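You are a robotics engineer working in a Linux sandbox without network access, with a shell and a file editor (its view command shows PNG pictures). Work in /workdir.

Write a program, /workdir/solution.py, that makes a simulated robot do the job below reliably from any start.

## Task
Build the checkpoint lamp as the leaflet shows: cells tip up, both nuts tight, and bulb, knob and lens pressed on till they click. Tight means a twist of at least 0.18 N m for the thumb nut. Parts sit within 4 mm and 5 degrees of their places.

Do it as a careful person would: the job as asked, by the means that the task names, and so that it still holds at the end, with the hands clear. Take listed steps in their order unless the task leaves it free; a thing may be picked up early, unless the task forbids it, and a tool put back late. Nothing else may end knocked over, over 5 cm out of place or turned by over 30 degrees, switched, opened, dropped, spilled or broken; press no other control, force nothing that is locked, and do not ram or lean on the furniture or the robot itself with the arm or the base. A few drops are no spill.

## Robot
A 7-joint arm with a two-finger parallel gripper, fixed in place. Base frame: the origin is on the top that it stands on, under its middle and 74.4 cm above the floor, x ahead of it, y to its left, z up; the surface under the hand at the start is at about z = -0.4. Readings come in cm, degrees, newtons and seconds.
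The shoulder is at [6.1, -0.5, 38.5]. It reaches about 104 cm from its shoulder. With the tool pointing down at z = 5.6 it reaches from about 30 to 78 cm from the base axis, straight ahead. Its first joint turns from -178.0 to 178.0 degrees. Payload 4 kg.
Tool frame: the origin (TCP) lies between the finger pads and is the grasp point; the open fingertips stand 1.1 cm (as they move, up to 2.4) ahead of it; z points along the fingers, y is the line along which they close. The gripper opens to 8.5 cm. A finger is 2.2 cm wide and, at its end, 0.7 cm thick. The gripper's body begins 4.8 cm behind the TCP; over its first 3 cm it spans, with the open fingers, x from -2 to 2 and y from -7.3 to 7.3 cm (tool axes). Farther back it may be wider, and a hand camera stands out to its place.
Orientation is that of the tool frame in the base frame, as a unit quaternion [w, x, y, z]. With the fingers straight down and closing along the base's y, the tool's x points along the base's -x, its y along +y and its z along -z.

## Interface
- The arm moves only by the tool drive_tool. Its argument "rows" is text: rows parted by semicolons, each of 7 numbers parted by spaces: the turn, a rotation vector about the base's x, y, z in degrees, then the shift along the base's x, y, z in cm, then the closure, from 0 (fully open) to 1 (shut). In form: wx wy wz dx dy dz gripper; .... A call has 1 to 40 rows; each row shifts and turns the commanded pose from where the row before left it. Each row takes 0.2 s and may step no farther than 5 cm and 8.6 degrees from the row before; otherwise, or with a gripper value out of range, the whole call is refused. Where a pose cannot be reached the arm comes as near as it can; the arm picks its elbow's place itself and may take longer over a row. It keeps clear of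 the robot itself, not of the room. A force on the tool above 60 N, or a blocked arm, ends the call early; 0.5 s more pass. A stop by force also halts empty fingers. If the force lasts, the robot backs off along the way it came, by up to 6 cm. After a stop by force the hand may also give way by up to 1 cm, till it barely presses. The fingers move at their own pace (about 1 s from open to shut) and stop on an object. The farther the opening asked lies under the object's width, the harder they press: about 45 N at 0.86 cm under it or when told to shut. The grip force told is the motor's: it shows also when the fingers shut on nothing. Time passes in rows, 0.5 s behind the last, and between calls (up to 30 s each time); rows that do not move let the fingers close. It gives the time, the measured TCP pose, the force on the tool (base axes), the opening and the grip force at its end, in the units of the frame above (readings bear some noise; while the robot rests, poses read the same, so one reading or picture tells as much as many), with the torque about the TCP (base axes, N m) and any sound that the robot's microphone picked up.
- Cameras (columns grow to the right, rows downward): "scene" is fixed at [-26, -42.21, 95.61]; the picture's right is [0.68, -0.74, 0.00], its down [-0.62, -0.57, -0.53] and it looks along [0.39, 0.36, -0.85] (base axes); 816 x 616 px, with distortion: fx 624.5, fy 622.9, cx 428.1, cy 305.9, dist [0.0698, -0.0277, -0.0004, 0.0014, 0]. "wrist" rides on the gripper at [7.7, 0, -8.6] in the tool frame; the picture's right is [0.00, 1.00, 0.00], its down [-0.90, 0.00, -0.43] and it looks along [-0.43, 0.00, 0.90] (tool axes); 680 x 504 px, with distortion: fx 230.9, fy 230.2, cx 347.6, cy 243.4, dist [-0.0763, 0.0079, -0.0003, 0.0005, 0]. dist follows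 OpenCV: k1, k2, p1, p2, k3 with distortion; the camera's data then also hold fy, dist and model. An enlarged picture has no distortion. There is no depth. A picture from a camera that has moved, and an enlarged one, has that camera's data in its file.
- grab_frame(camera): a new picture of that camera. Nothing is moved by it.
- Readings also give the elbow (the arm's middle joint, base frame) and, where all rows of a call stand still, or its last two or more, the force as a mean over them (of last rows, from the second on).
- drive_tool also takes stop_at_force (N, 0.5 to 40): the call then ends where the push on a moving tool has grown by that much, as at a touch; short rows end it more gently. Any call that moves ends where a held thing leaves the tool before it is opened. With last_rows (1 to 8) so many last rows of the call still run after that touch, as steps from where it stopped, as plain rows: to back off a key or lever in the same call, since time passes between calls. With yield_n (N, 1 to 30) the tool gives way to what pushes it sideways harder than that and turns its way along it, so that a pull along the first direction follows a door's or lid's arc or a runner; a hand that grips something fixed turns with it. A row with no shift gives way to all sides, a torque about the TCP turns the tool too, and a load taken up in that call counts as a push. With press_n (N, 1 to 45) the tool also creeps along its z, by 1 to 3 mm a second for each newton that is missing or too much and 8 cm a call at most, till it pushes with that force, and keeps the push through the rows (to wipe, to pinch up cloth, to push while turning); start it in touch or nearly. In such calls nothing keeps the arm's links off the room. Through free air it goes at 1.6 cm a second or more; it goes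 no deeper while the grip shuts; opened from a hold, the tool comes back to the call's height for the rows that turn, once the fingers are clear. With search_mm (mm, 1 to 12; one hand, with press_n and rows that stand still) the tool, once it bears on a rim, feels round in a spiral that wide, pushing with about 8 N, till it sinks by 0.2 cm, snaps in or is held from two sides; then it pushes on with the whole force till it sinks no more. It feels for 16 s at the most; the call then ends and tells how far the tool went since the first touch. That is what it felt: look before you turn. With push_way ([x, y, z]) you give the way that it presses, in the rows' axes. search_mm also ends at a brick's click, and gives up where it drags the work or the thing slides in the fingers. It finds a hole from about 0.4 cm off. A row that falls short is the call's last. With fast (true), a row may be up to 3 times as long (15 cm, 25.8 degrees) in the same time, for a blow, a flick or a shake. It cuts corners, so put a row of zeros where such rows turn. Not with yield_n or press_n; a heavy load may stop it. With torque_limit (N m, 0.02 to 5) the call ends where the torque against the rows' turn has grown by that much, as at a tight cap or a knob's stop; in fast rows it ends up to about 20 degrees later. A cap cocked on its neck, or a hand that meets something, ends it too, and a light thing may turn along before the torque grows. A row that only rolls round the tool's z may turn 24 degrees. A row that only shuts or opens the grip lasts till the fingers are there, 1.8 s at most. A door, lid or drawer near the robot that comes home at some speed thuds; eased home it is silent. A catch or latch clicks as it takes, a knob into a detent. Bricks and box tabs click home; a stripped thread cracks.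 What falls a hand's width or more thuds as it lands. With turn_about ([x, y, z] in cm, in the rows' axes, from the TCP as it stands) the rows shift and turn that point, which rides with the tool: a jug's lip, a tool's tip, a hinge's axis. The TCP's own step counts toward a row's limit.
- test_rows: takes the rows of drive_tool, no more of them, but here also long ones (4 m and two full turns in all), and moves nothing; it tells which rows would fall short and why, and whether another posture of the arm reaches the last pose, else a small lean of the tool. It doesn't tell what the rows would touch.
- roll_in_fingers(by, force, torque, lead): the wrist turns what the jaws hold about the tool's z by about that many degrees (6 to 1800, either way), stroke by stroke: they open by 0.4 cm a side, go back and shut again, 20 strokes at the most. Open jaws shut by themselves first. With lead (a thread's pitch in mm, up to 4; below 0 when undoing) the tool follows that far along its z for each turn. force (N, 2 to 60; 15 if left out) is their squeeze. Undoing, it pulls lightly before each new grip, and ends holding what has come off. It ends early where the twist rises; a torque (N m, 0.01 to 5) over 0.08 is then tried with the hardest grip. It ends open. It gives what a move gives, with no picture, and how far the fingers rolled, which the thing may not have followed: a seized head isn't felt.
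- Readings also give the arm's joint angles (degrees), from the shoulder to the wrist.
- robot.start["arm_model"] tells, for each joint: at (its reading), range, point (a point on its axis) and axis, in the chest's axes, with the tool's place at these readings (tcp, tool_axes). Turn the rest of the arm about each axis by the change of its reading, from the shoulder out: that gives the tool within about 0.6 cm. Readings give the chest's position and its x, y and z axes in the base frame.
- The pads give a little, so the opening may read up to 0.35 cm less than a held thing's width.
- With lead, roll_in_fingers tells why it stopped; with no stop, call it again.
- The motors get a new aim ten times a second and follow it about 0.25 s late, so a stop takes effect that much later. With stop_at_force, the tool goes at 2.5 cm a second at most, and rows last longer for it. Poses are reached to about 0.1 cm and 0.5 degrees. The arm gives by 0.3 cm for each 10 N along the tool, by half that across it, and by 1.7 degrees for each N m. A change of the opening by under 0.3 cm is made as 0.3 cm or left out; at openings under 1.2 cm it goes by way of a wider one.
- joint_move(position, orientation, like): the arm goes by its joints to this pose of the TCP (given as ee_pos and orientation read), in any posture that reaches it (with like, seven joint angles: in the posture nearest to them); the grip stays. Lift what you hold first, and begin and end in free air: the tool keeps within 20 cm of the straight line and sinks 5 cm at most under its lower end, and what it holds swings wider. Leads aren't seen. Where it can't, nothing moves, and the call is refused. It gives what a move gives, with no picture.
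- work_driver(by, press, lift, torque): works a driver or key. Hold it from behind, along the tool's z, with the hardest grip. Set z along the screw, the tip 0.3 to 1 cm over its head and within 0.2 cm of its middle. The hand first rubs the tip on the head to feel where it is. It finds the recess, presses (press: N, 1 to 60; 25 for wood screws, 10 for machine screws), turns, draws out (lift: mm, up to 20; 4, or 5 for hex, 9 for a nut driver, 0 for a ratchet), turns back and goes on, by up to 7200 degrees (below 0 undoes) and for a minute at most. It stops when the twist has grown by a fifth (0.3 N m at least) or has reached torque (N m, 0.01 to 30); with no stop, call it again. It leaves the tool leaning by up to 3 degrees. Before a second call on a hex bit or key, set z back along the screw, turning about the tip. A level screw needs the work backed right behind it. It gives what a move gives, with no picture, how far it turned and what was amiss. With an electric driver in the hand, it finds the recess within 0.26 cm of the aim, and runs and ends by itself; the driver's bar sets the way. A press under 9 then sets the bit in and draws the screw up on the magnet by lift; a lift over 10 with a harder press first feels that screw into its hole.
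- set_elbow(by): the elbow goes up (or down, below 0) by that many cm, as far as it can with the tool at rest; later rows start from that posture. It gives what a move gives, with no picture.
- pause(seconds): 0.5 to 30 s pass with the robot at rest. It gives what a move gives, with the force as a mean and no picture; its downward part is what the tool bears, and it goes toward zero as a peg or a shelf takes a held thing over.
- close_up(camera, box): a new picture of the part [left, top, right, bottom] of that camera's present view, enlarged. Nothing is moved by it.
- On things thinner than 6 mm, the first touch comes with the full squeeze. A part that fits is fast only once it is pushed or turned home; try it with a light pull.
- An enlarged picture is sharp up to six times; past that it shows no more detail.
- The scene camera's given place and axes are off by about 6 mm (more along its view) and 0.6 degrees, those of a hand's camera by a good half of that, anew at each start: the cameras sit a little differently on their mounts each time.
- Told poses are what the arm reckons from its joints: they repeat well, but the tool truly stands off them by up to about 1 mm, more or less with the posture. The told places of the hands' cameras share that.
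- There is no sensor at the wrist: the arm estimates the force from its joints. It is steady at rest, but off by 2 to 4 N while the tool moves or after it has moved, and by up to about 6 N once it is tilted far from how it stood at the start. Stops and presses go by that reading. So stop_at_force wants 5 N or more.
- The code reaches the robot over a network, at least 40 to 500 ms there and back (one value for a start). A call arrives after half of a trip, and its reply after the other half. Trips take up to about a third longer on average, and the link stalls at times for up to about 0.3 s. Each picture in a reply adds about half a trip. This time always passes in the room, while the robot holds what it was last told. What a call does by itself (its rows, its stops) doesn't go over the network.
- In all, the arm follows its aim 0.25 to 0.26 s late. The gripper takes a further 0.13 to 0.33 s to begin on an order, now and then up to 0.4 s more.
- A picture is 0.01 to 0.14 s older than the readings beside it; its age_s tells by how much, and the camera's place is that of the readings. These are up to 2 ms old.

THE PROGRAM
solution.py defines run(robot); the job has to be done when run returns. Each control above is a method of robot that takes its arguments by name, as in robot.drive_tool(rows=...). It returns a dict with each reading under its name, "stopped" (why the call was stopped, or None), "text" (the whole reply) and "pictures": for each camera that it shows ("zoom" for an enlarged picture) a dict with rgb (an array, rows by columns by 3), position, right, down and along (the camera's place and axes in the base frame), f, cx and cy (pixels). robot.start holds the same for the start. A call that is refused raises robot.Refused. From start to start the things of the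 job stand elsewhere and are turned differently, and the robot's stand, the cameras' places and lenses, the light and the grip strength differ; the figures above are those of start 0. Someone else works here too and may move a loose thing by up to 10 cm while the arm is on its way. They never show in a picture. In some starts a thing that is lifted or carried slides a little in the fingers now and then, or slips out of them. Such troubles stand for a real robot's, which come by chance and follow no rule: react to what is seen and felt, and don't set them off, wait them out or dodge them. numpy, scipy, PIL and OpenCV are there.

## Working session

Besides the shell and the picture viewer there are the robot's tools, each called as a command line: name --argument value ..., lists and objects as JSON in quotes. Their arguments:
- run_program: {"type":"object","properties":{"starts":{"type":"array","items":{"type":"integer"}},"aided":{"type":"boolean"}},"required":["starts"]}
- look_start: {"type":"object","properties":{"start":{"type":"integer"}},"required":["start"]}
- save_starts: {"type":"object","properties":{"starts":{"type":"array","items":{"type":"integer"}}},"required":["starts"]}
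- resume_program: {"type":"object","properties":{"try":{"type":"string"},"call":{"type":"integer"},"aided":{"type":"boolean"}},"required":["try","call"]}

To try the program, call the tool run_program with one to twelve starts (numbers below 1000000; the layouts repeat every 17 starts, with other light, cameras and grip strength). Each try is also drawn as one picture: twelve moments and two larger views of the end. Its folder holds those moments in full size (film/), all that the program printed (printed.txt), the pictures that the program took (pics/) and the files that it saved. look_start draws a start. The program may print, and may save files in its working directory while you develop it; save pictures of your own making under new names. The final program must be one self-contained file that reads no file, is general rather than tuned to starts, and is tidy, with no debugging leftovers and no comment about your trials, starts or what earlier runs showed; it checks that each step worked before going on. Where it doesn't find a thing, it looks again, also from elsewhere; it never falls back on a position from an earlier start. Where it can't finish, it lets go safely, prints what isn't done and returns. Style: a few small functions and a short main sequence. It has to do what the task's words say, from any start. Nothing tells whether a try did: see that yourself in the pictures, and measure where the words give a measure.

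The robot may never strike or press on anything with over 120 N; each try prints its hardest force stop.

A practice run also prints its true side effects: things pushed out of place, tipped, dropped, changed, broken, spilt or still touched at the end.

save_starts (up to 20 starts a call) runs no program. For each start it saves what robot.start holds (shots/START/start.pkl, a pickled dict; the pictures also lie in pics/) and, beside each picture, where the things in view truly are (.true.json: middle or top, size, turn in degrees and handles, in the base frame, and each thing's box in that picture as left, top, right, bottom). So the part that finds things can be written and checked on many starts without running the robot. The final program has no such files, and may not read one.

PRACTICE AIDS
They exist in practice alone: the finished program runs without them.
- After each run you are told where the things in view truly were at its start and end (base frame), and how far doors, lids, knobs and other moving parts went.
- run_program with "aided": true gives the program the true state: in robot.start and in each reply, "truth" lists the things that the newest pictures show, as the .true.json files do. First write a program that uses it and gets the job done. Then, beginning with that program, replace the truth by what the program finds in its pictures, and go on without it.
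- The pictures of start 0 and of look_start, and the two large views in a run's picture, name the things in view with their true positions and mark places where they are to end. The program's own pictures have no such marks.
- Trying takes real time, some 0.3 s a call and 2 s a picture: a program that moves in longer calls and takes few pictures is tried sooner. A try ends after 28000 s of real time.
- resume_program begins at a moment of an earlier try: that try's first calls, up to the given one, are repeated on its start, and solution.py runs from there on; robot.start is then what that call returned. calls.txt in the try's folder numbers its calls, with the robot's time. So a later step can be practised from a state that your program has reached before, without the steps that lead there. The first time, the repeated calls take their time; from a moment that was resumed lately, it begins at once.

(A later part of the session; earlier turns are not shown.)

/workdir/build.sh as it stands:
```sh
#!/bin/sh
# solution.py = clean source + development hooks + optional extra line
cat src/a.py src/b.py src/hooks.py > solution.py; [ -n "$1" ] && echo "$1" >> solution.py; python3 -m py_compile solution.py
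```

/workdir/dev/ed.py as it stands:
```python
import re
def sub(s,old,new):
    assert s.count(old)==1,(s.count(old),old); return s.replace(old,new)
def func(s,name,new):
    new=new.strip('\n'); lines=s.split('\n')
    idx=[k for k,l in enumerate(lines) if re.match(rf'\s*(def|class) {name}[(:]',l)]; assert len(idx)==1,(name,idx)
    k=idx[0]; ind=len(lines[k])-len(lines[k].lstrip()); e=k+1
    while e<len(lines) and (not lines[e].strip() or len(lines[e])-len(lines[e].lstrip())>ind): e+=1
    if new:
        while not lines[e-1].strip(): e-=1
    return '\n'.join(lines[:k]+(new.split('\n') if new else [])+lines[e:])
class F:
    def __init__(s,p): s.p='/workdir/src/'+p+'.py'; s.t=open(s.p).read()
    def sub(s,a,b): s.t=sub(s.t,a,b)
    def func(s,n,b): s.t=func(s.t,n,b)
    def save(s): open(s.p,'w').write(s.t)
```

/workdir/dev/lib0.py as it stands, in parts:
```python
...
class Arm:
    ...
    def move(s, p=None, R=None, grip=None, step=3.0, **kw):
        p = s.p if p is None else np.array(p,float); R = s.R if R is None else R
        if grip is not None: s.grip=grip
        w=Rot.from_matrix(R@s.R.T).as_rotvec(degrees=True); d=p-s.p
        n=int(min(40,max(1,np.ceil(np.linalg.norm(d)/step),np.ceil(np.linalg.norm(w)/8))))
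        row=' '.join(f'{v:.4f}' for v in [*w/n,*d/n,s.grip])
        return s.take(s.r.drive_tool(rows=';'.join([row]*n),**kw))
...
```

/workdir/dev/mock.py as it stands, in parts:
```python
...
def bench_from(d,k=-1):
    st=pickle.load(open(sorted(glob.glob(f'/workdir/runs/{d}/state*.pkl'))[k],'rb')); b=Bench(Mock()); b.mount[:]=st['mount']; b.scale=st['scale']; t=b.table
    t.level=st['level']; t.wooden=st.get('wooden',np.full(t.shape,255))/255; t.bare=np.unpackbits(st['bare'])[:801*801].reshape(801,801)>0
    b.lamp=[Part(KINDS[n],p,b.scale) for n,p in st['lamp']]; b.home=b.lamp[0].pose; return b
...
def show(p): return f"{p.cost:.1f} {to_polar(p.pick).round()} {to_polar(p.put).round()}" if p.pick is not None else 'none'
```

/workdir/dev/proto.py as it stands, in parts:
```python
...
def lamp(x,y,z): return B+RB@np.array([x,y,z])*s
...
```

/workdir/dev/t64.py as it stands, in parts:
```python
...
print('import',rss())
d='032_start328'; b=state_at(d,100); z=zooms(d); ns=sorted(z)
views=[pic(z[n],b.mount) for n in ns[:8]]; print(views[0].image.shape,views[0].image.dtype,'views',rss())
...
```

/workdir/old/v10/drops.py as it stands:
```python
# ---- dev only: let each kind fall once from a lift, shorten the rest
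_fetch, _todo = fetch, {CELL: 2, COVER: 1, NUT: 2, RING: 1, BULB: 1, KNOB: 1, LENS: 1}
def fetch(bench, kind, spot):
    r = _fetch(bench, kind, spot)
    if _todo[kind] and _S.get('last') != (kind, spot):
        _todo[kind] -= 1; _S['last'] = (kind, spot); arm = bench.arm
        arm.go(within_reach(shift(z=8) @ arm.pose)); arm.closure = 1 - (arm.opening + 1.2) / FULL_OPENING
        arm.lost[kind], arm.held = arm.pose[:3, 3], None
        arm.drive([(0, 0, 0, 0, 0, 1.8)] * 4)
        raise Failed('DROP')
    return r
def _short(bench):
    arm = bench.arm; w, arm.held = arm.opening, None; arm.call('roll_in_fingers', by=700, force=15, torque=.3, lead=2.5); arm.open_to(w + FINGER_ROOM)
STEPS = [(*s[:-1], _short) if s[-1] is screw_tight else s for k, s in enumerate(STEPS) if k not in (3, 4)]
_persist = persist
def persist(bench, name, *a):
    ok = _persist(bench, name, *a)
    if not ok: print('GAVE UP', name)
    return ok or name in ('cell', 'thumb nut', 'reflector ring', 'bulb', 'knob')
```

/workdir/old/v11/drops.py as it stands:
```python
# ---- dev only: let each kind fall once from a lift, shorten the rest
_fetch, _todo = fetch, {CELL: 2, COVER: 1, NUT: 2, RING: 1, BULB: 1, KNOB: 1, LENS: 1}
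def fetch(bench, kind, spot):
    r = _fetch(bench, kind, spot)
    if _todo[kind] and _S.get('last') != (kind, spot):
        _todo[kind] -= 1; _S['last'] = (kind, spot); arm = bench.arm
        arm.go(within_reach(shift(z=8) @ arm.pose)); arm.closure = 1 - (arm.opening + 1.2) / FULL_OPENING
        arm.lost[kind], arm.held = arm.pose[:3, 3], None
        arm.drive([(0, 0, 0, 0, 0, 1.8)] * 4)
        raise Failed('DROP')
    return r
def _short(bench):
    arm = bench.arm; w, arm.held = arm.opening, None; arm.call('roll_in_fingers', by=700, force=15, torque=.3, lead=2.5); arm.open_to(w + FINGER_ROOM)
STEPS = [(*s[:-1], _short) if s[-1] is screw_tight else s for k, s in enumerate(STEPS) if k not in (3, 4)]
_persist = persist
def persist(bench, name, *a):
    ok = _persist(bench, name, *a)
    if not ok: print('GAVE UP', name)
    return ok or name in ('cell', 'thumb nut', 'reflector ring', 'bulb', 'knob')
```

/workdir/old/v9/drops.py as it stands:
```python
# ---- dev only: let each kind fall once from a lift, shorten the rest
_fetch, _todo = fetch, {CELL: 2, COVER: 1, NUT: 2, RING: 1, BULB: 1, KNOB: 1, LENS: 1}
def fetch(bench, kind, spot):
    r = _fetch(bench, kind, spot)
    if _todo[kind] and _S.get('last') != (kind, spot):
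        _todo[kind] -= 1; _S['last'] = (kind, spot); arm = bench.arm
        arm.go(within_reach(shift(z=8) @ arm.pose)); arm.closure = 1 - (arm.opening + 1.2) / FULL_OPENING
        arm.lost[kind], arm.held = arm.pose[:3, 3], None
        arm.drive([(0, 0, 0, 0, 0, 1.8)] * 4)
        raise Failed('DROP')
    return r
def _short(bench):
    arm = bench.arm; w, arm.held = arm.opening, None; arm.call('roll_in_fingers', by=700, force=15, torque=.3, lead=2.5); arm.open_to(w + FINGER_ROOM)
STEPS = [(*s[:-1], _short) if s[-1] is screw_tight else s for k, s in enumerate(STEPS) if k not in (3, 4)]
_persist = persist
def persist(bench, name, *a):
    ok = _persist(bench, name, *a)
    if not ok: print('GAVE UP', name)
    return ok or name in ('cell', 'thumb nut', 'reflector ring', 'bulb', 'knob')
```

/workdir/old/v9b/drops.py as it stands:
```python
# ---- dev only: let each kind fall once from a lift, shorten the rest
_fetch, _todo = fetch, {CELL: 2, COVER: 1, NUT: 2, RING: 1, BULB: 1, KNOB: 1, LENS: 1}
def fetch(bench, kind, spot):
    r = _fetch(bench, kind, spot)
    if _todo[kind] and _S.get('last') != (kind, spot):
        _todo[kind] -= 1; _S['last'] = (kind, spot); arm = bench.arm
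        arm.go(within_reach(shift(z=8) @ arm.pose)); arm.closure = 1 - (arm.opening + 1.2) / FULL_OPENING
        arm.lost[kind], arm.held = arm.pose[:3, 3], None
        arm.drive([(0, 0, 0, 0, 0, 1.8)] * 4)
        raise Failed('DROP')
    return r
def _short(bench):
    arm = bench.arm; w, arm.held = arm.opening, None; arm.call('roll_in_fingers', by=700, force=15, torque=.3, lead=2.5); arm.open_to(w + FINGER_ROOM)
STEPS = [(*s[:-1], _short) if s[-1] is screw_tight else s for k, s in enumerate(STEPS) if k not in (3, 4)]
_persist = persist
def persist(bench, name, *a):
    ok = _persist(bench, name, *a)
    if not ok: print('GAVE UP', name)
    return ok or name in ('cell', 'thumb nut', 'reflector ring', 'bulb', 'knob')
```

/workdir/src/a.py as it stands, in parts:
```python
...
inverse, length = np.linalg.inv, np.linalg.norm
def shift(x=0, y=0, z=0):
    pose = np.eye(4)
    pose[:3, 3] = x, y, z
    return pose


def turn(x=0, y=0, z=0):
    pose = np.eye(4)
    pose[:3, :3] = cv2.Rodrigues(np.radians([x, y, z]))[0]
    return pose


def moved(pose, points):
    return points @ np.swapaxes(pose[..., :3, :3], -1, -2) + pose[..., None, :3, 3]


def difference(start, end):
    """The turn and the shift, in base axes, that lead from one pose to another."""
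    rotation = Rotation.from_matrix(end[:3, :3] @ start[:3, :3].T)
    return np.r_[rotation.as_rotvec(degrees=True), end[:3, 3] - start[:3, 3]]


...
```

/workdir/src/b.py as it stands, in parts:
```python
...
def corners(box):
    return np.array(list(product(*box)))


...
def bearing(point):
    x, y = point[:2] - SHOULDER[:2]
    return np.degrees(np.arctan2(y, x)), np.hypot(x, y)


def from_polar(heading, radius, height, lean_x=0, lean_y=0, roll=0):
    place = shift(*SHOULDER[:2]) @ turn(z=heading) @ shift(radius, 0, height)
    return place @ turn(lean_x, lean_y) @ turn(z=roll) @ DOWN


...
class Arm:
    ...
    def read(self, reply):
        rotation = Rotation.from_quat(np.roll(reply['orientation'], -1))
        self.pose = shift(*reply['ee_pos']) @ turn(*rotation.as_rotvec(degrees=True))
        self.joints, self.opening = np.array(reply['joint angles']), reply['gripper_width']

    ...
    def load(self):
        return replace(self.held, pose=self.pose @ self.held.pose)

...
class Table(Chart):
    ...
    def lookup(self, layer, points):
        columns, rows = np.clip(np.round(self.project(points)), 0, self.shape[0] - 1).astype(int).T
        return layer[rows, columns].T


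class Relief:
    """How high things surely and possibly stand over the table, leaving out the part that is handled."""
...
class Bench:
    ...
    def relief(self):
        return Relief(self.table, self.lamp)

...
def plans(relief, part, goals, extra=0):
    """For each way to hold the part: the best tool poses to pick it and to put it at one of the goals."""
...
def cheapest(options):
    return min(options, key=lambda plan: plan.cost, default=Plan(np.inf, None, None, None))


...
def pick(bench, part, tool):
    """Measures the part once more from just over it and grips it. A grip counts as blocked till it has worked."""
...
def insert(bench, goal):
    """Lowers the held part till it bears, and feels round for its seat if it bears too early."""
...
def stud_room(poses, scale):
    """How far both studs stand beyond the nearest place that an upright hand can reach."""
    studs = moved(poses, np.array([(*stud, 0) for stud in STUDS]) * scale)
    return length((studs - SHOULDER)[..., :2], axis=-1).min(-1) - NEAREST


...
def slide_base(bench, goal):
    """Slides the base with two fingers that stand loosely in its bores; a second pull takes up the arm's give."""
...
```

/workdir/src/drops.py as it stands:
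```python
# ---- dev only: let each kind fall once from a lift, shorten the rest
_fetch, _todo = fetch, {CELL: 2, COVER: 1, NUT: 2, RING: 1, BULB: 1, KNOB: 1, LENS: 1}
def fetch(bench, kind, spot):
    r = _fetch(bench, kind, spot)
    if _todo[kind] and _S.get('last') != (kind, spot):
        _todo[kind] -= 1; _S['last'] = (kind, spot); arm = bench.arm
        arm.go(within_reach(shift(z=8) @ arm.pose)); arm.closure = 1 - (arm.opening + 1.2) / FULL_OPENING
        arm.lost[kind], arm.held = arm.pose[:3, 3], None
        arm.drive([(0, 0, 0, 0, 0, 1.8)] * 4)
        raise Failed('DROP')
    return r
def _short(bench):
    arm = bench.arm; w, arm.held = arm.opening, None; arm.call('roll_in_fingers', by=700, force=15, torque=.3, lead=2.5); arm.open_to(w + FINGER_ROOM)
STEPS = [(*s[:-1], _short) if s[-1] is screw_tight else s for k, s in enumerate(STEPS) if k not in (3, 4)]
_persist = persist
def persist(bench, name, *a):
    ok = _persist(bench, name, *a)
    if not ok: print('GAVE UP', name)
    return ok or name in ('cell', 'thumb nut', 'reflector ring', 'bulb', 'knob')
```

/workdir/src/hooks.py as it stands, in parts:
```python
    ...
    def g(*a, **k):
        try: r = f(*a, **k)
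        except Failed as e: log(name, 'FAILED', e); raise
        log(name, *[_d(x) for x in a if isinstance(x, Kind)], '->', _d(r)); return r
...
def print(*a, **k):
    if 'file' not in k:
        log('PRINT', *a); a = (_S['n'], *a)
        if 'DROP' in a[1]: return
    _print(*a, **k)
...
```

View /workdir/m.png

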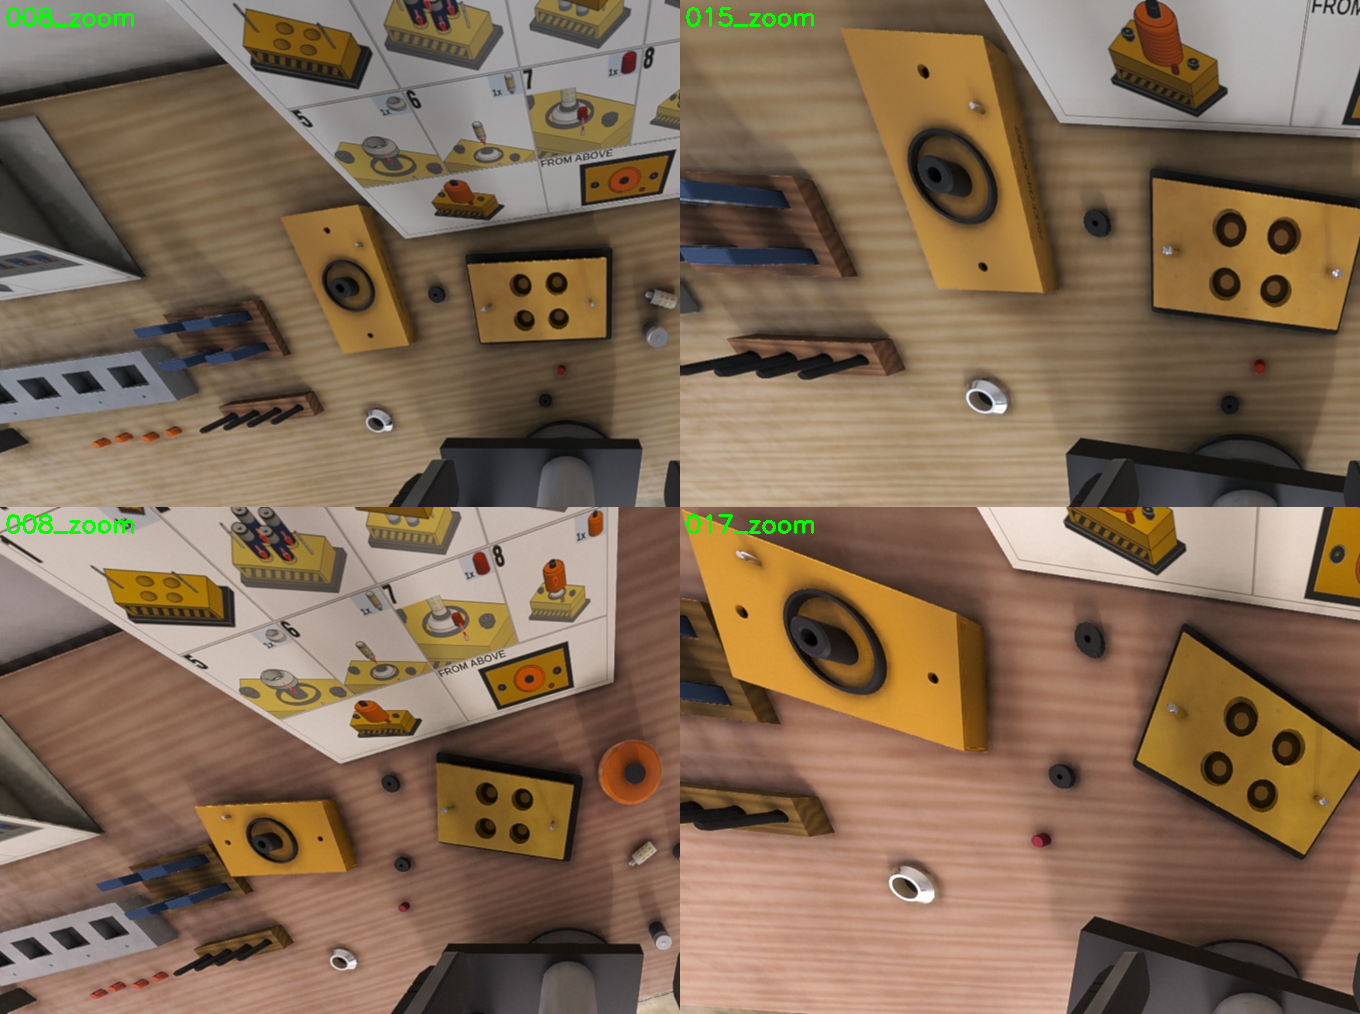

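```bash
cd /workdir && python3 - <<'EOF'
import json,glob,cv2,numpy as np
ims=[]
for n in range(0,18):
    fs=glob.glob(f'/workdir/shots/{n}/pics/*scene.true.json')
    if not fs: continue
    t=json.load(open(fs[0])); t=t if isinstance(t,list) else t.get('things',t)
    b=[x for x in t if x['name']=='lamp base']
    if not b: continue
    l,tp,r,bo=b[0]['box']; im=cv2.imread(fs[0].replace('.true.json','.png')); cx,cy=(l+r)//2,(tp+bo)//2; s=65
    c=cv2.resize(cv2.getRectSubPix(im,(2*s,2*s),(float(cx),float(cy))),(330,330),interpolation=cv2.INTER_CUBIC); c=np.uint8(255*(c/255)**.55)
    cv2.putText(c,f"{n}: {b[0]['yaw']}",(5,20),0,.7,(0,255,0),2); ims.append(c)
ims=ims[:12]
cv2.imwrite('m.png',np.vstack([np.hstack(ims[k:k+4]) for k in range(0,12,4)]))
EOF
```

```text
(no output)
```

View /workdir/m.png

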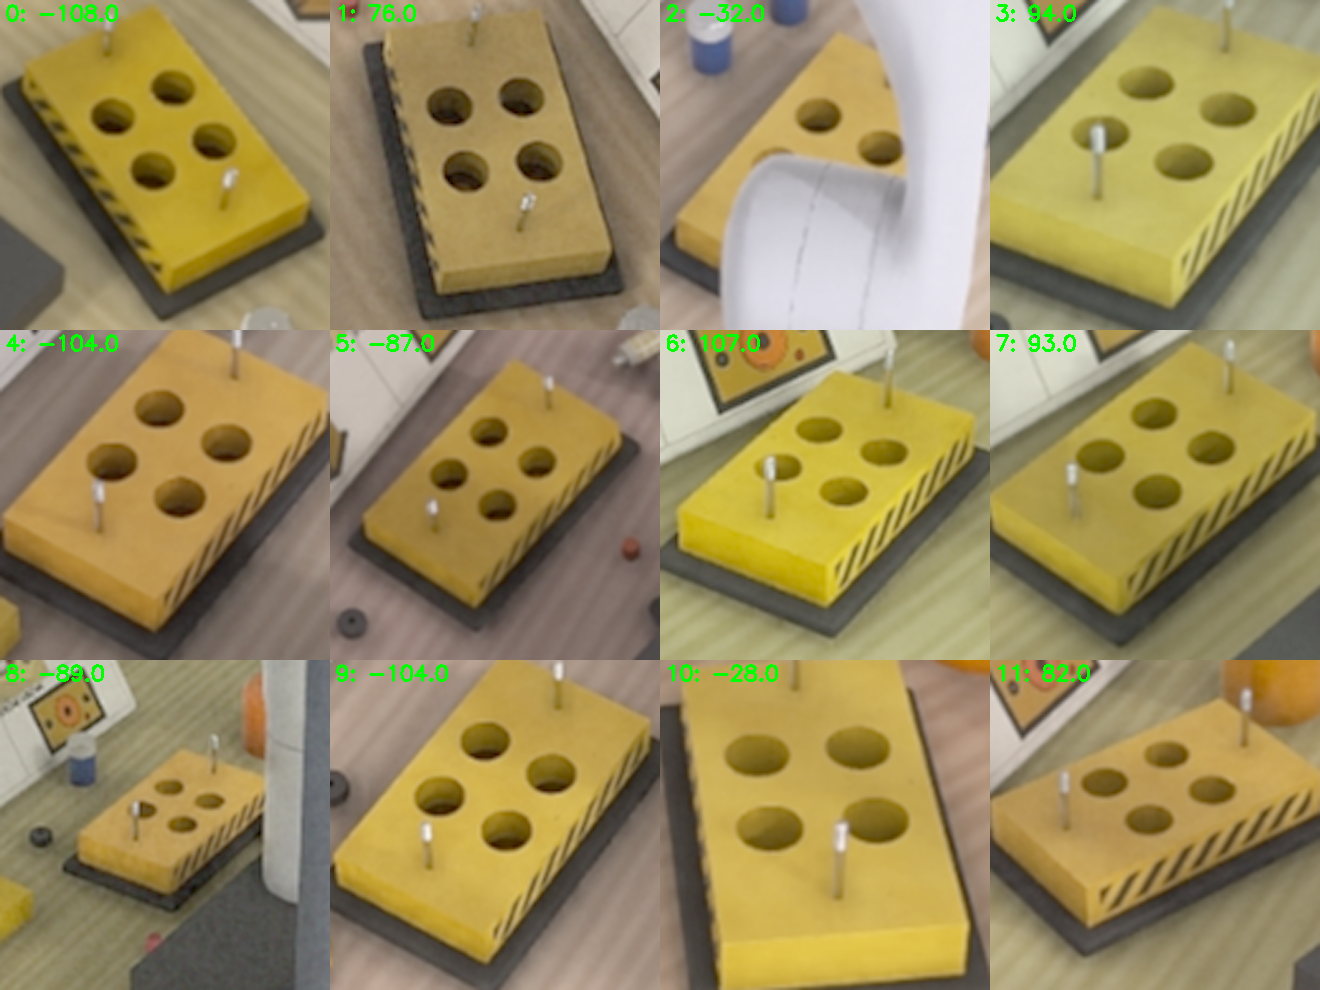

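```bash
cd /workdir && cat dev/t46.py; python3 dev/t46.py > /tmp/before.txt; cat > /tmp/e6.py <<'EOF'
import sys; sys.path.insert(0,'/workdir/dev')
from ed import *
b=F('b')
b.func('better_place','''
def better_place(bench):
    """A pose for the base with more room at the studs, close to the one in which it was found if that will do."""
    small = np.array([move for move in product(np.arange(-4, 4.1, .5), np.arange(-4, 4.1, .5), range(-24, 25, 4))
                      if length(move[:2]) < 4.1])
    goals = np.array([shift(x, y) @ bench.home @ turn(z=yaw) for x, y, yaw in (*small, *3 * small)])
    effort = length(small / (1, 1, 6), axis=1) ** 2 / 3
    lack = np.interp(stud_room(goals, bench.scale), (-8, 0, 2, 3.2), (400, 40, 2.4, 0))
    foot = corners([np.linspace(-12.7, 12.7, 18), np.linspace(-8.2, 8.2, 12), [.5]]) * bench.scale
    crowding = (bench.table.lookup(Relief(bench.table, []).sure, moved(goals, foot)) > bench.table.level + .5).sum(1)
    return goals[np.argmin(lack + 2 * crowding + np.r_[effort, 45 + effort])]
''')
b.save()
EOF
python3 /tmp/e6.py; python3 dev/t46.py > /tmp/after.txt; paste /tmp/before.txt /tmp/after.txt | cut -c1-200
```

```text
exec(open('/workdir/dev/mock.py').read())
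import re,os
def P(x,y,yaw): return shift(x,y)@turn(z=yaw)
for d in sorted(glob.glob('/workdir/runs/02[48]*')):
    L=open(d+'/log.txt').read().split('==== install')[0]
    f=[(float(m[1]),float(m[2]),float(m[3]),float(m[4]),m.start()) for m in re.finditer(r'fit <base \[\s*(\S+)\s+(\S+)\s+\S+\s*\].*?yaw(\S+) s(\S+)',L)]
    h=[x for x in f if x[4]<L.index('calibrate ->')][-1]; n=int(d.split('start')[1]); b=bench_from(os.path.basename(d),0); b.home=shift(z=b.table.level)@P(*h[:3])
    r0=stud_room(b.home,b.scale)
    if r0<1.8: g=better_place(b); print(n%17,f'{r0:.1f} -> {stud_room(g,b.scale):.1f}',difference(b.home,g)[2:5],end='; ')
4 1.2 -> 3.2 [-4.   1.5  0. ]; 8 -2.0 -> 2.9 [-20.   2.  -2.]; 9 -1.1 -> 3.1 [12.   2.5 -0.5]; 13 -5.2 -> 1.9 [24.   4.  -0.5]; 14 -1.7 -> 3.0 [-16.    1.5  -2. ]; 0 -0.5 -> 2.5 [-4.   2.5 -1. ]; 0 -0
```

```bash
cd /workdir && cmp /tmp/before.txt /tmp/after.txt && echo same; cat > dev/t65.py <<'EOF'
exec(open('/workdir/dev/mock.py').read())
for d in ('032_start334','032_start328'):
  for x,y,yaw in ((28,0,60),(28,0,40),(28,0,20),(30,5,10),(34,0,0),(36,0,30)):
    b=bench_from(d,0); b.relief(); b.home=shift(x,y,b.table.level)@turn(z=yaw); g=better_place(b)
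    print(d,(x,y,yaw),f'{stud_room(b.home,b.scale):.1f} -> {stud_room(g,b.scale):.1f}',difference(b.home,g)[2:5],end=' ')
    base=replace(b.lamp[0],pose=b.home); b.lamp=[base]; b.relief()
    print(show(cheapest(plan for plan in plans(Relief(b.table, []), base, g[None]) if plan.pick[2, 2] < -.9)))
EOF
python3 dev/t65.py
cat > /tmp/x.py <<'EOF'
def _spoil(bench):
    p = bench.lamp[0].pose; h = bearing(p[:3, 3])[0]
    ways = [shift(*from_polar(h, 24, p[2, 3])[:3, 3]) @ turn(z=h + a) for a in (25, -25, 155, -155)]
    slide_base(bench, min(ways, key=lambda w: length(difference(p, w)[:3])))
    bench.home = bench.lamp[0].pose; print('spoiled', stud_room(bench.home, bench.scale))
def _tell(bench): print('room', stud_room(bench.lamp[0].pose, bench.scale), difference(bench.home, bench.lamp[0].pose))
STEPS = [STEPS[0], ('spoil', _spoil), STEPS[1], ('tell', _tell), STEPS[2]]
EOF
./build.sh "$(cat /tmp/x.py)"
```

```text
/tmp/before.txt /tmp/after.txt differ: byte 140, line 1
032_start334 (28, 0, 60) -5.3 -> 1.9 [24.   4.  -0.5] 1.8 [ -1.  22.   5.  19.   6. -73.] [ -2.  26.   5.  15.  13. -48.]
032_start334 (28, 0, 40) -7.8 -> 3.3 [60.   4.5  7.5] 0.2 [-0. 22.  5.  1.  5. -6.] [16. 28.  5. -3.  4. 38.]
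032_start334 (28, 0, 20) -9.7 -> 3.7 [72.  6.  9.] 1.6 [ -0.  22.   5.   4.   9. -26.] [18. 30.  5. -5.  9. 28.]
032_start334 (30, 5, 10) -7.9 -> 3.5 [-60.    4.5   4.5] 0.3 [12. 25.  5. -3.  4. 44.] [ 18.  30.   5.   2.   5. -22.]
032_start334 (34, 0, 0) -4.4 -> 3.4 [-60.    0.    7.5] 0.0 [ 0. 28.  5. -0. -0. 46.] [ 15.  29.   5.  -0.   0. -29.]
032_start334 (36, 0, 30) -1.0 -> 2.0 [24.   0.  -1.5] 0.5 [ 0. 30.  5. -0. -0. 76.] [ -3.  30.   5.   0.  -0. 103.]
032_start328 (28, 0, 60) -5.3 -> 1.8 [24.  4.  0.] 0.5 [ 0. 22.  5. -2. 10. 14.] [ 0. 26.  5. -6.  8. 38.]
032_start328 (28, 0, 40) -7.8 -> 4.2 [48.  6.  0.] 0.3 [-0. 22.  5.  1.  5. -6.] [ 0. 28.  5. -3.  4. 42.]
032_start328 (28, 0, 20) -9.7 -> 3.1 [60.  6.  0.] 1.9 [ -0.  22.   5.   4.   9. -26.] [ 0. 28.  5. -6.  8. 34.]
032_start328 (30, 5, 10) -7.9 -> 3.1 [72.   4.5 -1.5] 1.2 [ 12.  25.   5.   4.   3. -48.] [ 7. 29.  5. -2.  4. 29.]
032_start328 (34, 0, 0) -4.4 -> 3.9 [-72.    1.5   1.5] 0.1 [-0. 28.  5.  4. -3. 46.] [  3.  29.   5.  -2.  -4. -29.]
032_start328 (36, 0, 30) -1.1 -> 1.8 [24.  0. -1.] 0.1 [  0.  30.   5.  -1.  -5. -16.] [-2. 30.  5.  1. -5. 10.]
```

run_program --starts '[334,324,314]' --aided true

```text
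start 334: the program ran to its end; ended at 209 s after 107 calls; force stops 0; side effects: none; picture: runs/033_start334/film.png
truly, at the start (base frame, cm): lamp base middle [34.3, 10.2, 4.7], turned 82.0 degrees; lamp cell middle [37.6, -39.0, 2.7], turned 37.0 degrees; lamp cell middle [52.3, -29.8, 2.7], turned -61.0 degrees; lamp cell middle [27.4, -20.3, 2.7], turned -114.0 degrees; lamp cover middle [29.6, 49.0, 2.6], turned 93.0 degrees; reflector ring middle [4.0, 47.0, 0.7], turned 155.0 degrees; thumb nut middle [24.9, 29.9, 0.6], turned -119.0 degrees; thumb nut middle [38.5, 28.8, 0.6], turned -177.0 degrees; plug-in bulb middle [26.9, -13.1, 0.9], turned 132.0 degrees; amber lens middle [40.4, -9.0, 4.7], turned 95.0 degrees; switch knob middle [16.3, 31.6, 0.6], turned 173.0 degrees; leaflet middle [56.7, 17.5, 13.7], turned -76.0 degrees
truly, at the end (base frame, cm): lamp base middle [34.6, 9.7, 4.7], turned 80.0 degrees; lamp cell middle [37.6, -39.0, 2.7], turned 37.0 degrees; lamp cell middle [36.6, 6.6, 4.5], turned 9.0 degrees; lamp cell middle [27.4, -20.3, 2.7], turned -114.0 degrees; lamp cell middle [11.5, -17.8, 2.7], turned 15.0 degrees; lamp cover middle [29.6, 49.0, 2.6], turned 93.0 degrees; reflector ring middle [4.0, 47.0, 0.7], turned 155.0 degrees; thumb nut middle [24.9, 29.9, 0.6], turned -119.0 degrees; thumb nut middle [38.5, 28.8, 0.6], turned -177.0 degrees; plug-in bulb middle [26.9, -13.1, 0.9], turned 132.0 degrees; amber lens middle [40.4, -9.0, 4.7], turned 95.0 degrees; switch knob middle [16.3, 31.6, 0.6], turned 173.0 degrees; leaflet middle [56.7, 17.5, 13.7], turned -76.0 degrees
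59 spoiled -7.0324067108019825
72 room 2.6731491063930974 [ 0.    0.   33.28  5.83  1.42  0.  ]
107 The lamp is built.

start 324: the program ran to its end; ended at 211 s after 103 calls; force stops 0; side effects: none; picture: runs/033_start324/film.png
truly, at the start (base frame, cm): lamp base middle [35.7, 0.7, 4.3], turned 76.0 degrees; lamp cell middle [43.6, -16.9, 2.5], turned -148.0 degrees; lamp cell middle [27.2, -20.4, 2.5], turned -128.0 degrees; lamp cell middle [37.9, -16.0, 2.5], turned -156.0 degrees; lamp cell middle [48.1, -26.7, 2.5], turned 176.0 degrees; lamp cover middle [39.4, 37.3, 2.4], turned 164.0 degrees; reflector ring middle [12.2, 44.4, 0.5], turned 137.0 degrees; thumb nut middle [14.4, 12.7, 0.4], turned 160.0 degrees; thumb nut middle [20.6, 14.3, 0.4], turned -8.0 degrees; plug-in bulb middle [29.9, -29.0, 0.7], turned -10.0 degrees; switch knob middle [32.2, 16.9, 0.5], turned 16.0 degrees; leaflet middle [57.9, 6.7, 12.5], turned -89.0 degrees
truly, at the end (base frame, cm): lamp base middle [36.0, 0.6, 4.3], turned 62.0 degrees; lamp cell middle [43.6, -16.9, 2.5], turned -148.0 degrees; lamp cell middle [27.2, -20.4, 2.5], turned -128.0 degrees; lamp cell middle [37.9, -16.0, 2.5], turned -156.0 degrees; lamp cell middle [37.0, -2.8, 4.2], turned -152.0 degrees; lamp cover middle [39.4, 37.3, 2.4], turned 164.0 degrees; reflector ring middle [12.2, 44.4, 0.5], turned 137.0 degrees; thumb nut middle [14.4, 12.7, 0.4], turned 160.0 degrees; thumb nut middle [20.6, 14.3, 0.4], turned -8.0 degrees; plug-in bulb middle [29.9, -29.0, 0.7], turned -10.0 degrees; amber lens middle [14.8, -27.6, 4.3], turned 7.0 degrees; switch knob middle [32.2, 16.9, 0.5], turned 16.0 degrees; leaflet middle [57.9, 6.7, 12.5], turned -89.0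 degrees
56 spoiled -6.7607296245137825
69 room 2.4906934127495823 [ 0.    0.   33.21  5.82  0.03  0.  ]
103 The lamp is built.

start 314: the program ran to its end; ended at 217 s after 115 calls; force stops 0; side effects: none; picture: runs/033_start314/film.png
truly, at the start (base frame, cm): lamp base middle [28.6, -10.1, 4.5], turned -89.0 degrees; lamp cell middle [16.1, -17.4, 2.6], turned 0.0 degrees; lamp cell middle [44.0, -14.3, 2.6], turned 14.0 degrees; lamp cell middle [19.0, -33.6, 2.6], turned 177.0 degrees; lamp cell middle [17.8, -41.6, 2.6], turned 66.0 degrees; lamp cover middle [39.3, 18.5, 2.5], turned -93.0 degrees; reflector ring middle [18.0, 21.2, 0.6], turned -58.0 degrees; thumb nut middle [40.4, -1.8, 0.5], turned 94.0 degrees; thumb nut middle [20.0, 29.1, 0.5], turned -35.0 degrees; plug-in bulb middle [23.5, -50.6, 0.8], turned 96.0 degrees; amber lens middle [30.2, -33.5, 4.5], turned 20.0 degrees; switch knob middle [19.8, 6.6, 0.6], turned 22.0 degrees; bulb block middle [29.2, -46.6, 2.6], turned -91.0 degrees
truly, at the end (base frame, cm): lamp base middle [32.2, -15.6, 4.5], turned -97.0 degrees; lamp cell middle [16.1, -17.4, 2.6], turned 0.0 degrees; lamp cell middle [44.0, -14.3, 2.6], turned 14.0 degrees; lamp cell middle [34.5, -18.6, 4.3], turned -130.0 degrees; lamp cell middle [17.8, -41.6, 2.6], turned 66.0 degrees; lamp cover middle [39.3, 18.5, 2.5], turned -93.0 degrees; reflector ring middle [18.0, 21.2, 0.6], turned -58.0 degrees; thumb nut middle [40.4, -1.8, 0.5], turned 94.0 degrees; thumb nut middle [20.0, 29.1, 0.5], turned -35.0 degrees; plug-in bulb middle [23.5, -50.6, 0.8], turned 96.0 degrees; amber lens middle [30.2, -33.5, 4.5], turned 20.0 degrees; switch knob middle [19.8, 6.6, 0.6], turned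 22.0 degrees; leaflet middle [57.3, -10.5, 12.5], turned -91.0 degrees
67 spoiled -7.147025524133959
80 room 3.70426580939062 [  0.     0.   -46.98   4.34  -5.94   0.  ]
115 The lamp is built.
```

```bash
cd /workdir && diff <(tr ';' '\n' < /tmp/before.txt) <(tr ';' '\n' < /tmp/after.txt); ./build.sh "$(cat src/drops.py)"
```

```text
5c5
<  14 -1.7 -> 3.0 [-16.    1.5  -2. ]
---
>  14 -1.7 -> 2.8 [-12.   2.  -2.]
```

run_program --starts '[341,342,343,344,345,347,351,352]' --aided true

```text
start 341: the program ran to its end; ended at 2365 s after 993 calls; force stops 0; side effects: none; picture: runs/034_start341/film.png
truly, at the start (base frame, cm): lamp base middle [35.7, 0.7, 4.3], turned 76.0 degrees; lamp cell middle [43.6, -16.9, 2.5], turned -148.0 degrees; lamp cell middle [27.2, -20.4, 2.5], turned -128.0 degrees; lamp cell middle [37.9, -16.0, 2.5], turned -156.0 degrees; lamp cell middle [48.1, -26.7, 2.5], turned 176.0 degrees; lamp cover middle [39.4, 37.3, 2.4], turned 164.0 degrees; reflector ring middle [12.2, 44.4, 0.5], turned 137.0 degrees; thumb nut middle [14.4, 12.7, 0.4], turned 160.0 degrees; thumb nut middle [20.6, 14.3, 0.4], turned -8.0 degrees; plug-in bulb middle [29.9, -29.0, 0.7], turned -10.0 degrees; amber lens middle [14.8, -27.6, 4.3], turned 7.0 degrees; switch knob middle [32.2, 16.9, 0.5], turned 16.0 degrees; leaflet middle [57.9, 6.7, 12.5], turned -89.0 degrees; battery pack middle [38.2, 56.8, 4.0], turned -89.0 degrees; battery pack middle [32.8, 56.8, 4.0], turned -89.0 degrees
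truly, at the end (base frame, cm): lamp base middle [35.8, 0.7, 4.3], turned 76.0 degrees; lamp cell middle [29.3, -25.1, 1.2], turned -156.0 degrees; lamp cell middle [48.0, -31.7, 1.2], turned 178.0 degrees; lamp cover middle [35.6, 0.7, 7.0], turned 76.0 degrees; thumb nut middle [34.0, -6.5, 8.5], turned 148.0 degrees; thumb nut middle [37.5, 7.9, 8.5], turned -59.0 degrees; amber lens middle [35.6, 0.7, 12.2], turned -127.0 degrees; switch knob middle [40.6, 4.7, 8.3], turned -168.0 degrees; leaflet middle [57.9, 6.7, 12.5], turned -89.0 degrees
591 bulb: the hand met something beside it
851 lens: the hand met something beside it
935 lens: it is no longer where it was seen
986 The lamp is built.

start 342: the program ran to its end; ended at 2087 s after 939 calls; force stops 0; side effects: none; picture: runs/034_start342/film.png
truly, at the start (base frame, cm): lamp base middle [39.2, 0.2, 4.0], turned -32.0 degrees; lamp cell middle [56.2, 3.4, 2.1], turned 15.0 degrees; lamp cell middle [62.1, -17.8, 2.1], turned -68.0 degrees; lamp cell middle [51.3, 8.8, 2.1], turned -135.0 degrees; lamp cell middle [60.9, -1.1, 2.1], turned 14.0 degrees; lamp cover middle [25.0, 34.1, 2.0], turned -21.0 degrees; reflector ring middle [7.6, 28.7, 0.2], turned -136.0 degrees; thumb nut middle [42.1, 17.5, 0.1], turned -166.0 degrees; thumb nut middle [16.0, 3.8, 0.1], turned 87.0 degrees; plug-in bulb middle [54.0, -17.5, 0.4], turned -94.0 degrees; amber lens middle [53.1, -40.4, 4.0], turned -45.0 degrees; switch knob middle [37.2, 23.5, 0.1], turned 77.0 degrees; leaflet middle [64.9, 17.9, 12.1], turned -44.0 degrees
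truly, at the end (base frame, cm): lamp base middle [39.2, 0.2, 4.0], turned -32.0 degrees; lamp cell middle [56.2, 3.4, 2.1], turned 15.0 degrees; lamp cell middle [57.5, 8.6, 0.9], turned -92.0 degrees; lamp cover middle [39.1, 0.3, 6.7], turned -32.0 degrees; reflector ring middle [2.7, 28.3, 0.2], turned -120.0 degrees; thumb nut middle [32.9, 4.1, 8.2], turned -87.0 degrees; thumb nut middle [45.5, -3.8, 8.2], turned 64.0 degrees; amber lens middle [39.1, 0.3, 11.8], turned -148.0 degrees; switch knob middle [41.3, -5.8, 8.0], turned 2.0 degrees
479 reflector ring: the hand cannot get at it
493 reflector ring: the hand cannot get at it
507 reflector ring: the hand cannot get at it
521 reflector ring: the hand cannot get at it
535 reflector ring: the hand cannot get at it
549 reflector ring: the hand cannot get at it
563 reflector ring: the hand cannot get at it
577 reflector ring: the hand cannot get at it
591 reflector ring: the hand cannot get at it
591 GAVE UP reflector ring
700 knob: it is no longer where it was seen
818 lens: the hand met something beside it
939 The lamp is built.

start 343: the program ran to its end; ended at 1756 s after 800 calls; force stops 0; side effects: none; picture: runs/034_start343/film.png
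truly, at the start (base frame, cm): lamp base middle [35.7, 35.0, 4.4], turned 94.0 degrees; lamp cell middle [21.6, 0.3, 2.5], turned -160.0 degrees; lamp cell middle [22.6, 9.0, 2.5], turned -100.0 degrees; lamp cell middle [39.3, 11.8, 2.5], turned 90.0 degrees; lamp cell middle [21.3, 17.1, 2.5], turned -147.0 degrees; lamp cover middle [41.7, 72.5, 2.4], turned 114.0 degrees; reflector ring middle [16.6, 65.0, 0.5], turned 166.0 degrees; thumb nut middle [14.4, 42.8, 0.4], turned -53.0 degrees; thumb nut middle [36.5, 51.4, 0.4], turned 12.0 degrees; plug-in bulb middle [28.3, 18.1, 0.7], turned 20.0 degrees; amber lens middle [49.7, 0.8, 4.4], turned 75.0 degrees; switch knob middle [19.5, 40.4, 0.4], turned -49.0 degrees; leaflet middle [57.1, 34.1, 13.5], turned -88.0 degrees; bulb block middle [30.5, 0.5, 2.5], turned -87.0 degrees
truly, at the end (base frame, cm): lamp base middle [35.7, 35.0, 4.4], turned 94.0 degrees; lamp cell middle [18.5, 11.3, 1.2], turned -119.0 degrees; lamp cell middle [25.2, 13.4, 1.2], turned -106.0 degrees; lamp cover middle [35.7, 35.1, 7.2], turned 94.0 degrees; thumb nut middle [35.2, 42.7, 8.9], turned -73.0 degrees; thumb nut middle [36.2, 27.3, 8.9], turned 7.0 degrees; amber lens middle [35.7, 35.1, 12.5], turned 131.0 degrees; switch knob middle [39.4, 40.7, 8.5], turned 15.0 degrees; bulb block middle [30.5, 0.5, 2.5], turned -87.0 degrees
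507 bulb: it is no longer where it was seen
526 bulb: it is no longer where it was seen
545 bulb: the arm did not get there
794 The lamp is built.

start 344: the program ran to its end; ended at 3988 s after 1779 calls; force stops 0; side effects: none; picture: runs/034_start344/film.png
truly, at the start (base frame, cm): lamp base middle [28.4, -16.5, 4.3], turned -104.0 degrees; lamp cell middle [0.5, -35.8, 2.3], turned 174.0 degrees; lamp cell middle [29.8, -34.1, 2.3], turned 46.0 degrees; lamp cell middle [13.0, -47.4, 2.3], turned 160.0 degrees; lamp cell middle [21.4, -38.3, 2.3], turned -130.0 degrees; lamp cover middle [41.9, 6.1, 2.2], turned -105.0 degrees; reflector ring middle [39.1, 24.0, 0.2], turned -110.0 degrees; thumb nut middle [28.4, 21.8, 0.1], turned 87.0 degrees; thumb nut middle [25.7, 12.0, 0.1], turned -83.0 degrees; plug-in bulb middle [13.7, -40.5, 0.4], turned -16.0 degrees; amber lens middle [32.0, -59.3, 4.3], turned 93.0 degrees; switch knob middle [51.2, 7.9, 0.1], turned 127.0 degrees; leaflet middle [52.6, -23.8, 13.3], turned -105.0 degrees; bulb block middle [18.2, -52.8, 0.4], turned -105.0 degrees
truly, at the end (base frame, cm): lamp base middle [28.9, -16.2, 4.3], turned -108.0 degrees; lamp cell middle [3.9, -57.1, 0.9], turned 0.0 degrees; lamp cell middle [-11.8, -37.5, 0.9], turned -8.0 degrees; lamp cover middle [28.7, -16.3, 7.1], turned 72.0 degrees; reflector ring middle [28.7, -16.3, 8.5], turned -60.0 degrees; thumb nut middle [31.3, -8.7, 8.7], turned -175.0 degrees; thumb nut middle [26.5, -23.8, 8.7], turned -146.0 degrees; plug-in bulb middle [28.7, -16.3, 11.5], turned -99.0 degrees; amber lens middle [33.3, -76.5, 4.3], turned -98.0 degrees; switch knob middle [31.1, -53.1, 0.1], turned -167.0 degrees; leaflet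 middle [29.7, -27.5, 12.4], turned -116.0 degrees
818 knob: the lamp could not be measured
894 knob: the lamp could not be measured
966 knob: the lamp could not be measured
1037 knob: the lamp could not be measured
1108 knob: the lamp could not be measured
1179 knob: the lamp could not be measured
1250 knob: the lamp could not be measured
1321 knob: the lamp could not be measured
1392 knob: the lamp could not be measured
1392 GAVE UP knob
1478 lens: the fingers did not close on it
1517 lens: the arm did not get there
1570 lens: the hand met something beside it
1636 lens: the hand met something beside it
1667 lens: the hand cannot get at it
1694 lens: the hand cannot get at it
1721 lens: the hand cannot get at it
1748 lens: the hand cannot get at it
1775 lens: the hand cannot get at it
1775 GAVE UP lens
1779 Not done: lens

start 345: the program ran to its end; ended at 2206 s after 987 calls; force stops 0; side effects: none; picture: runs/034_start345/film.png
truly, at the start (base frame, cm): lamp base middle [35.2, 4.3, 4.1], turned -87.0 degrees; lamp cell middle [30.0, -14.8, 2.1], turned 12.0 degrees; lamp cell middle [34.9, -26.8, 2.1], turned -178.0 degrees; lamp cell middle [28.2, -45.9, 2.1], turned -71.0 degrees; lamp cell middle [23.0, -28.7, 2.1], turned -167.0 degrees; lamp cover middle [37.2, 34.2, 2.0], turned 8.0 degrees; reflector ring middle [11.3, 37.8, 0.0], turned -124.0 degrees; thumb nut middle [16.4, 4.2, -0.1], turned -8.0 degrees; thumb nut middle [35.8, 21.7, -0.1], turned 78.0 degrees; plug-in bulb middle [35.5, -15.5, 0.2], turned 76.0 degrees; amber lens middle [44.1, -27.6, 4.1], turned -13.0 degrees; switch knob middle [22.5, 1.1, 0.0], turned 75.0 degrees; leaflet middle [57.5, 4.3, 13.5], turned -82.0 degrees; battery pack middle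 [31.9, 55.7, 3.5], turned -82.0 degrees; battery pack middle [26.6, 54.9, 3.5], turned -82.0 degrees
truly, at the end (base frame, cm): lamp base middle [35.3, 4.3, 4.1], turned -87.0 degrees; lamp cell middle [29.6, -11.1, 0.8], turned 11.0 degrees; lamp cell middle [23.0, -28.7, 2.1], turned -167.0 degrees; lamp cover middle [35.4, 4.4, 6.9], turned 92.0 degrees; thumb nut middle [35.0, 12.1, 8.5], turned 165.0 degrees; thumb nut middle [35.7, -3.5, 8.5], turned 26.0 degrees; amber lens middle [35.4, 4.4, 12.3], turned 40.0 degrees; switch knob middle [11.6, -4.5, 0.0], turned 5.0 degrees; leaflet middle [57.5, 4.3, 13.5], turned -82.0 degrees
522 reflector ring: it is no longer where it was seen
744 knob: the arm did not get there
768 knob: the hand cannot get at it
790 knob: the hand cannot get at it
812 knob: the hand cannot get at it
833 knob: the hand cannot get at it
854 knob: the hand cannot get at it
875 knob: the hand cannot get at it
897 knob: the hand cannot get at it
919 knob: the hand cannot get at it
919 GAVE UP knob
984 The lamp is built.

start 347: the program ran to its end; ended at 2362 s after 989 calls; force stops 0; side effects: none; picture: runs/034_start347/film.png
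truly, at the start (base frame, cm): lamp base middle [31.7, -3.6, 4.1], turned 93.0 degrees; lamp cell middle [38.3, -40.8, 2.2], turned -31.0 degrees; lamp cell middle [24.1, -47.7, 2.2], turned 130.0 degrees; lamp cell middle [8.1, -26.6, 2.2], turned 15.0 degrees; lamp cell middle [18.0, -18.6, 2.2], turned 67.0 degrees; lamp cover middle [39.2, 31.5, 2.1], turned 76.0 degrees; reflector ring middle [21.9, 26.8, 0.1], turned -119.0 degrees; thumb nut middle [14.9, 7.1, 0.0], turned -38.0 degrees; thumb nut middle [25.3, 41.2, 0.0], turned 173.0 degrees; plug-in bulb middle [13.1, -34.8, 0.3], turned -88.0 degrees; amber lens middle [30.7, -25.4, 4.1], turned -42.0 degrees; switch knob middle [21.4, 16.8, 0.1], turned 32.0 degrees; leaflet middle [54.1, -5.4, 13.4], turned -94.0 degrees
truly, at the end (base frame, cm): lamp base middle [32.8, -2.8, 4.1], turned 91.0 degrees; lamp cell middle [30.6, -33.0, 0.8], turned -112.0 degrees; lamp cell middle [30.5, -48.7, 0.8], turned 80.0 degrees; lamp cover middle [32.8, -2.9, 7.0], turned 90.0 degrees; thumb nut middle [32.9, -10.7, 8.7], turned -34.0 degrees; thumb nut middle [32.7, 5.1, 8.7], turned -143.0 degrees; amber lens middle [32.8, -2.9, 12.4], turned 1.0 degrees; switch knob middle [37.0, 2.5, 8.4], turned 95.0 degrees; leaflet middle [54.1, -5.4, 13.4], turned -94.0 degrees
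101 cell: it is no longer where it was seen
188 cell: it slipped out of the fingers
213 cell: it slipped out of the fingers
988 The lamp is built.

start 351: the program ran to its end; ended at 1911 s after 880 calls; force stops 0; side effects: none; picture: runs/034_start351/film.png
truly, at the start (base frame, cm): lamp base middle [34.3, 10.2, 4.7], turned 82.0 degrees; lamp cell middle [37.6, -39.0, 2.7], turned 37.0 degrees; lamp cell middle [52.3, -29.8, 2.7], turned -61.0 degrees; lamp cell middle [27.4, -20.3, 2.7], turned -114.0 degrees; lamp cell middle [11.5, -17.8, 2.7], turned 15.0 degrees; lamp cover middle [29.6, 49.0, 2.6], turned 93.0 degrees; reflector ring middle [4.0, 47.0, 0.7], turned 155.0 degrees; thumb nut middle [24.9, 29.9, 0.6], turned -119.0 degrees; thumb nut middle [38.5, 28.8, 0.6], turned -177.0 degrees; plug-in bulb middle [26.9, -13.1, 0.9], turned 132.0 degrees; amber lens middle [40.4, -9.0, 4.7], turned 95.0 degrees; switch knob middle [16.3, 31.6, 0.6], turned 173.0 degrees; bulb block middle [37.7, -24.6, 0.9], turned -76.0 degrees; leaflet middle [56.7, 17.5, 13.7], turned -76.0 degrees
truly, at the end (base frame, cm): lamp base middle [34.3, 10.1, 4.7], turned 82.0 degrees; lamp cell middle [49.3, -25.3, 1.4], turned -147.0 degrees; lamp cell middle [6.3, -17.6, 1.4], turned 89.0 degrees; lamp cover middle [34.4, 10.1, 7.5], turned 82.0 degrees; thumb nut middle [33.2, 2.5, 9.2], turned -114.0 degrees; thumb nut middle [35.4, 17.8, 9.2], turned -46.0 degrees; amber lens middle [34.4, 10.1, 12.8], turned 124.0 degrees; switch knob middle [39.2, 14.8, 8.8], turned -15.0 degrees; leaflet middle [56.7, 17.5, 13.7], turned -76.0 degrees
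172 cover: it is no longer where it was seen
875 The lamp is built.

start 352: the program ran to its end; ended at 3320 s after 1426 calls; force stops 0; side effects: none; picture: runs/034_start352/film.png
truly, at the start (base frame, cm): lamp base middle [32.4, -14.7, 4.7], turned -96.0 degrees; lamp cell middle [18.9, -37.2, 2.8], turned -162.0 degrees; lamp cell middle [36.6, -48.5, 2.8], turned -148.0 degrees; lamp cell middle [15.1, -26.6, 2.8], turned 157.0 degrees; lamp cell middle [17.5, -20.6, 2.8], turned -11.0 degrees; lamp cover middle [43.0, 20.1, 2.7], turned -22.0 degrees; reflector ring middle [15.9, 25.5, 0.7], turned -36.0 degrees; thumb nut middle [17.3, -13.9, 0.6], turned 91.0 degrees; thumb nut middle [35.1, 6.5, 0.6], turned 164.0 degrees; amber lens middle [27.9, -40.7, 4.7], turned -13.0 degrees; switch knob middle [24.7, 21.0, 0.7], turned 0.0 degrees; leaflet middle [53.1, -19.8, 14.2], turned -103.0 degrees
truly, at the end (base frame, cm): lamp base middle [32.4, -14.7, 4.7], turned -96.0 degrees; lamp cell middle [36.1, -41.0, 1.5], turned -176.0 degrees; lamp cell middle [-2.3, -46.4, 1.4], turned 136.0 degrees; lamp cover middle [32.5, -14.6, 7.5], turned -97.0 degrees; reflector ring middle [32.5, -14.5, 8.9], turned -82.0 degrees; thumb nut middle [33.2, -7.0, 9.3], turned 142.0 degrees; thumb nut middle [31.5, -22.4, 9.3], turned 87.0 degrees; plug-in bulb middle [32.5, -14.6, 11.8], turned 94.0 degrees; amber lens middle [23.6, -68.6, 4.5], turned -5.0 degrees; switch knob middle [27.8, -19.4, 8.8], turned 118.0 degrees; leaflet middle [53.1, -19.8, 14.2], turned -103.0 degrees
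345 thumb nut: it slipped out of the fingers
432 thumb nut: it slipped out of the fingers
1163 lens: the fingers did not close on it
1192 lens: the fingers did not close on it
1223 lens: the fingers did not close on it
1254 lens: the fingers did not close on it
1288 lens: the fingers did not close on it
1321 lens: the fingers did not close on it
1352 lens: the fingers did not close on it
1384 lens: the fingers did not close on it
1420 lens: the fingers did not close on it
1420 GAVE UP lens
1426 Not done: lens
```

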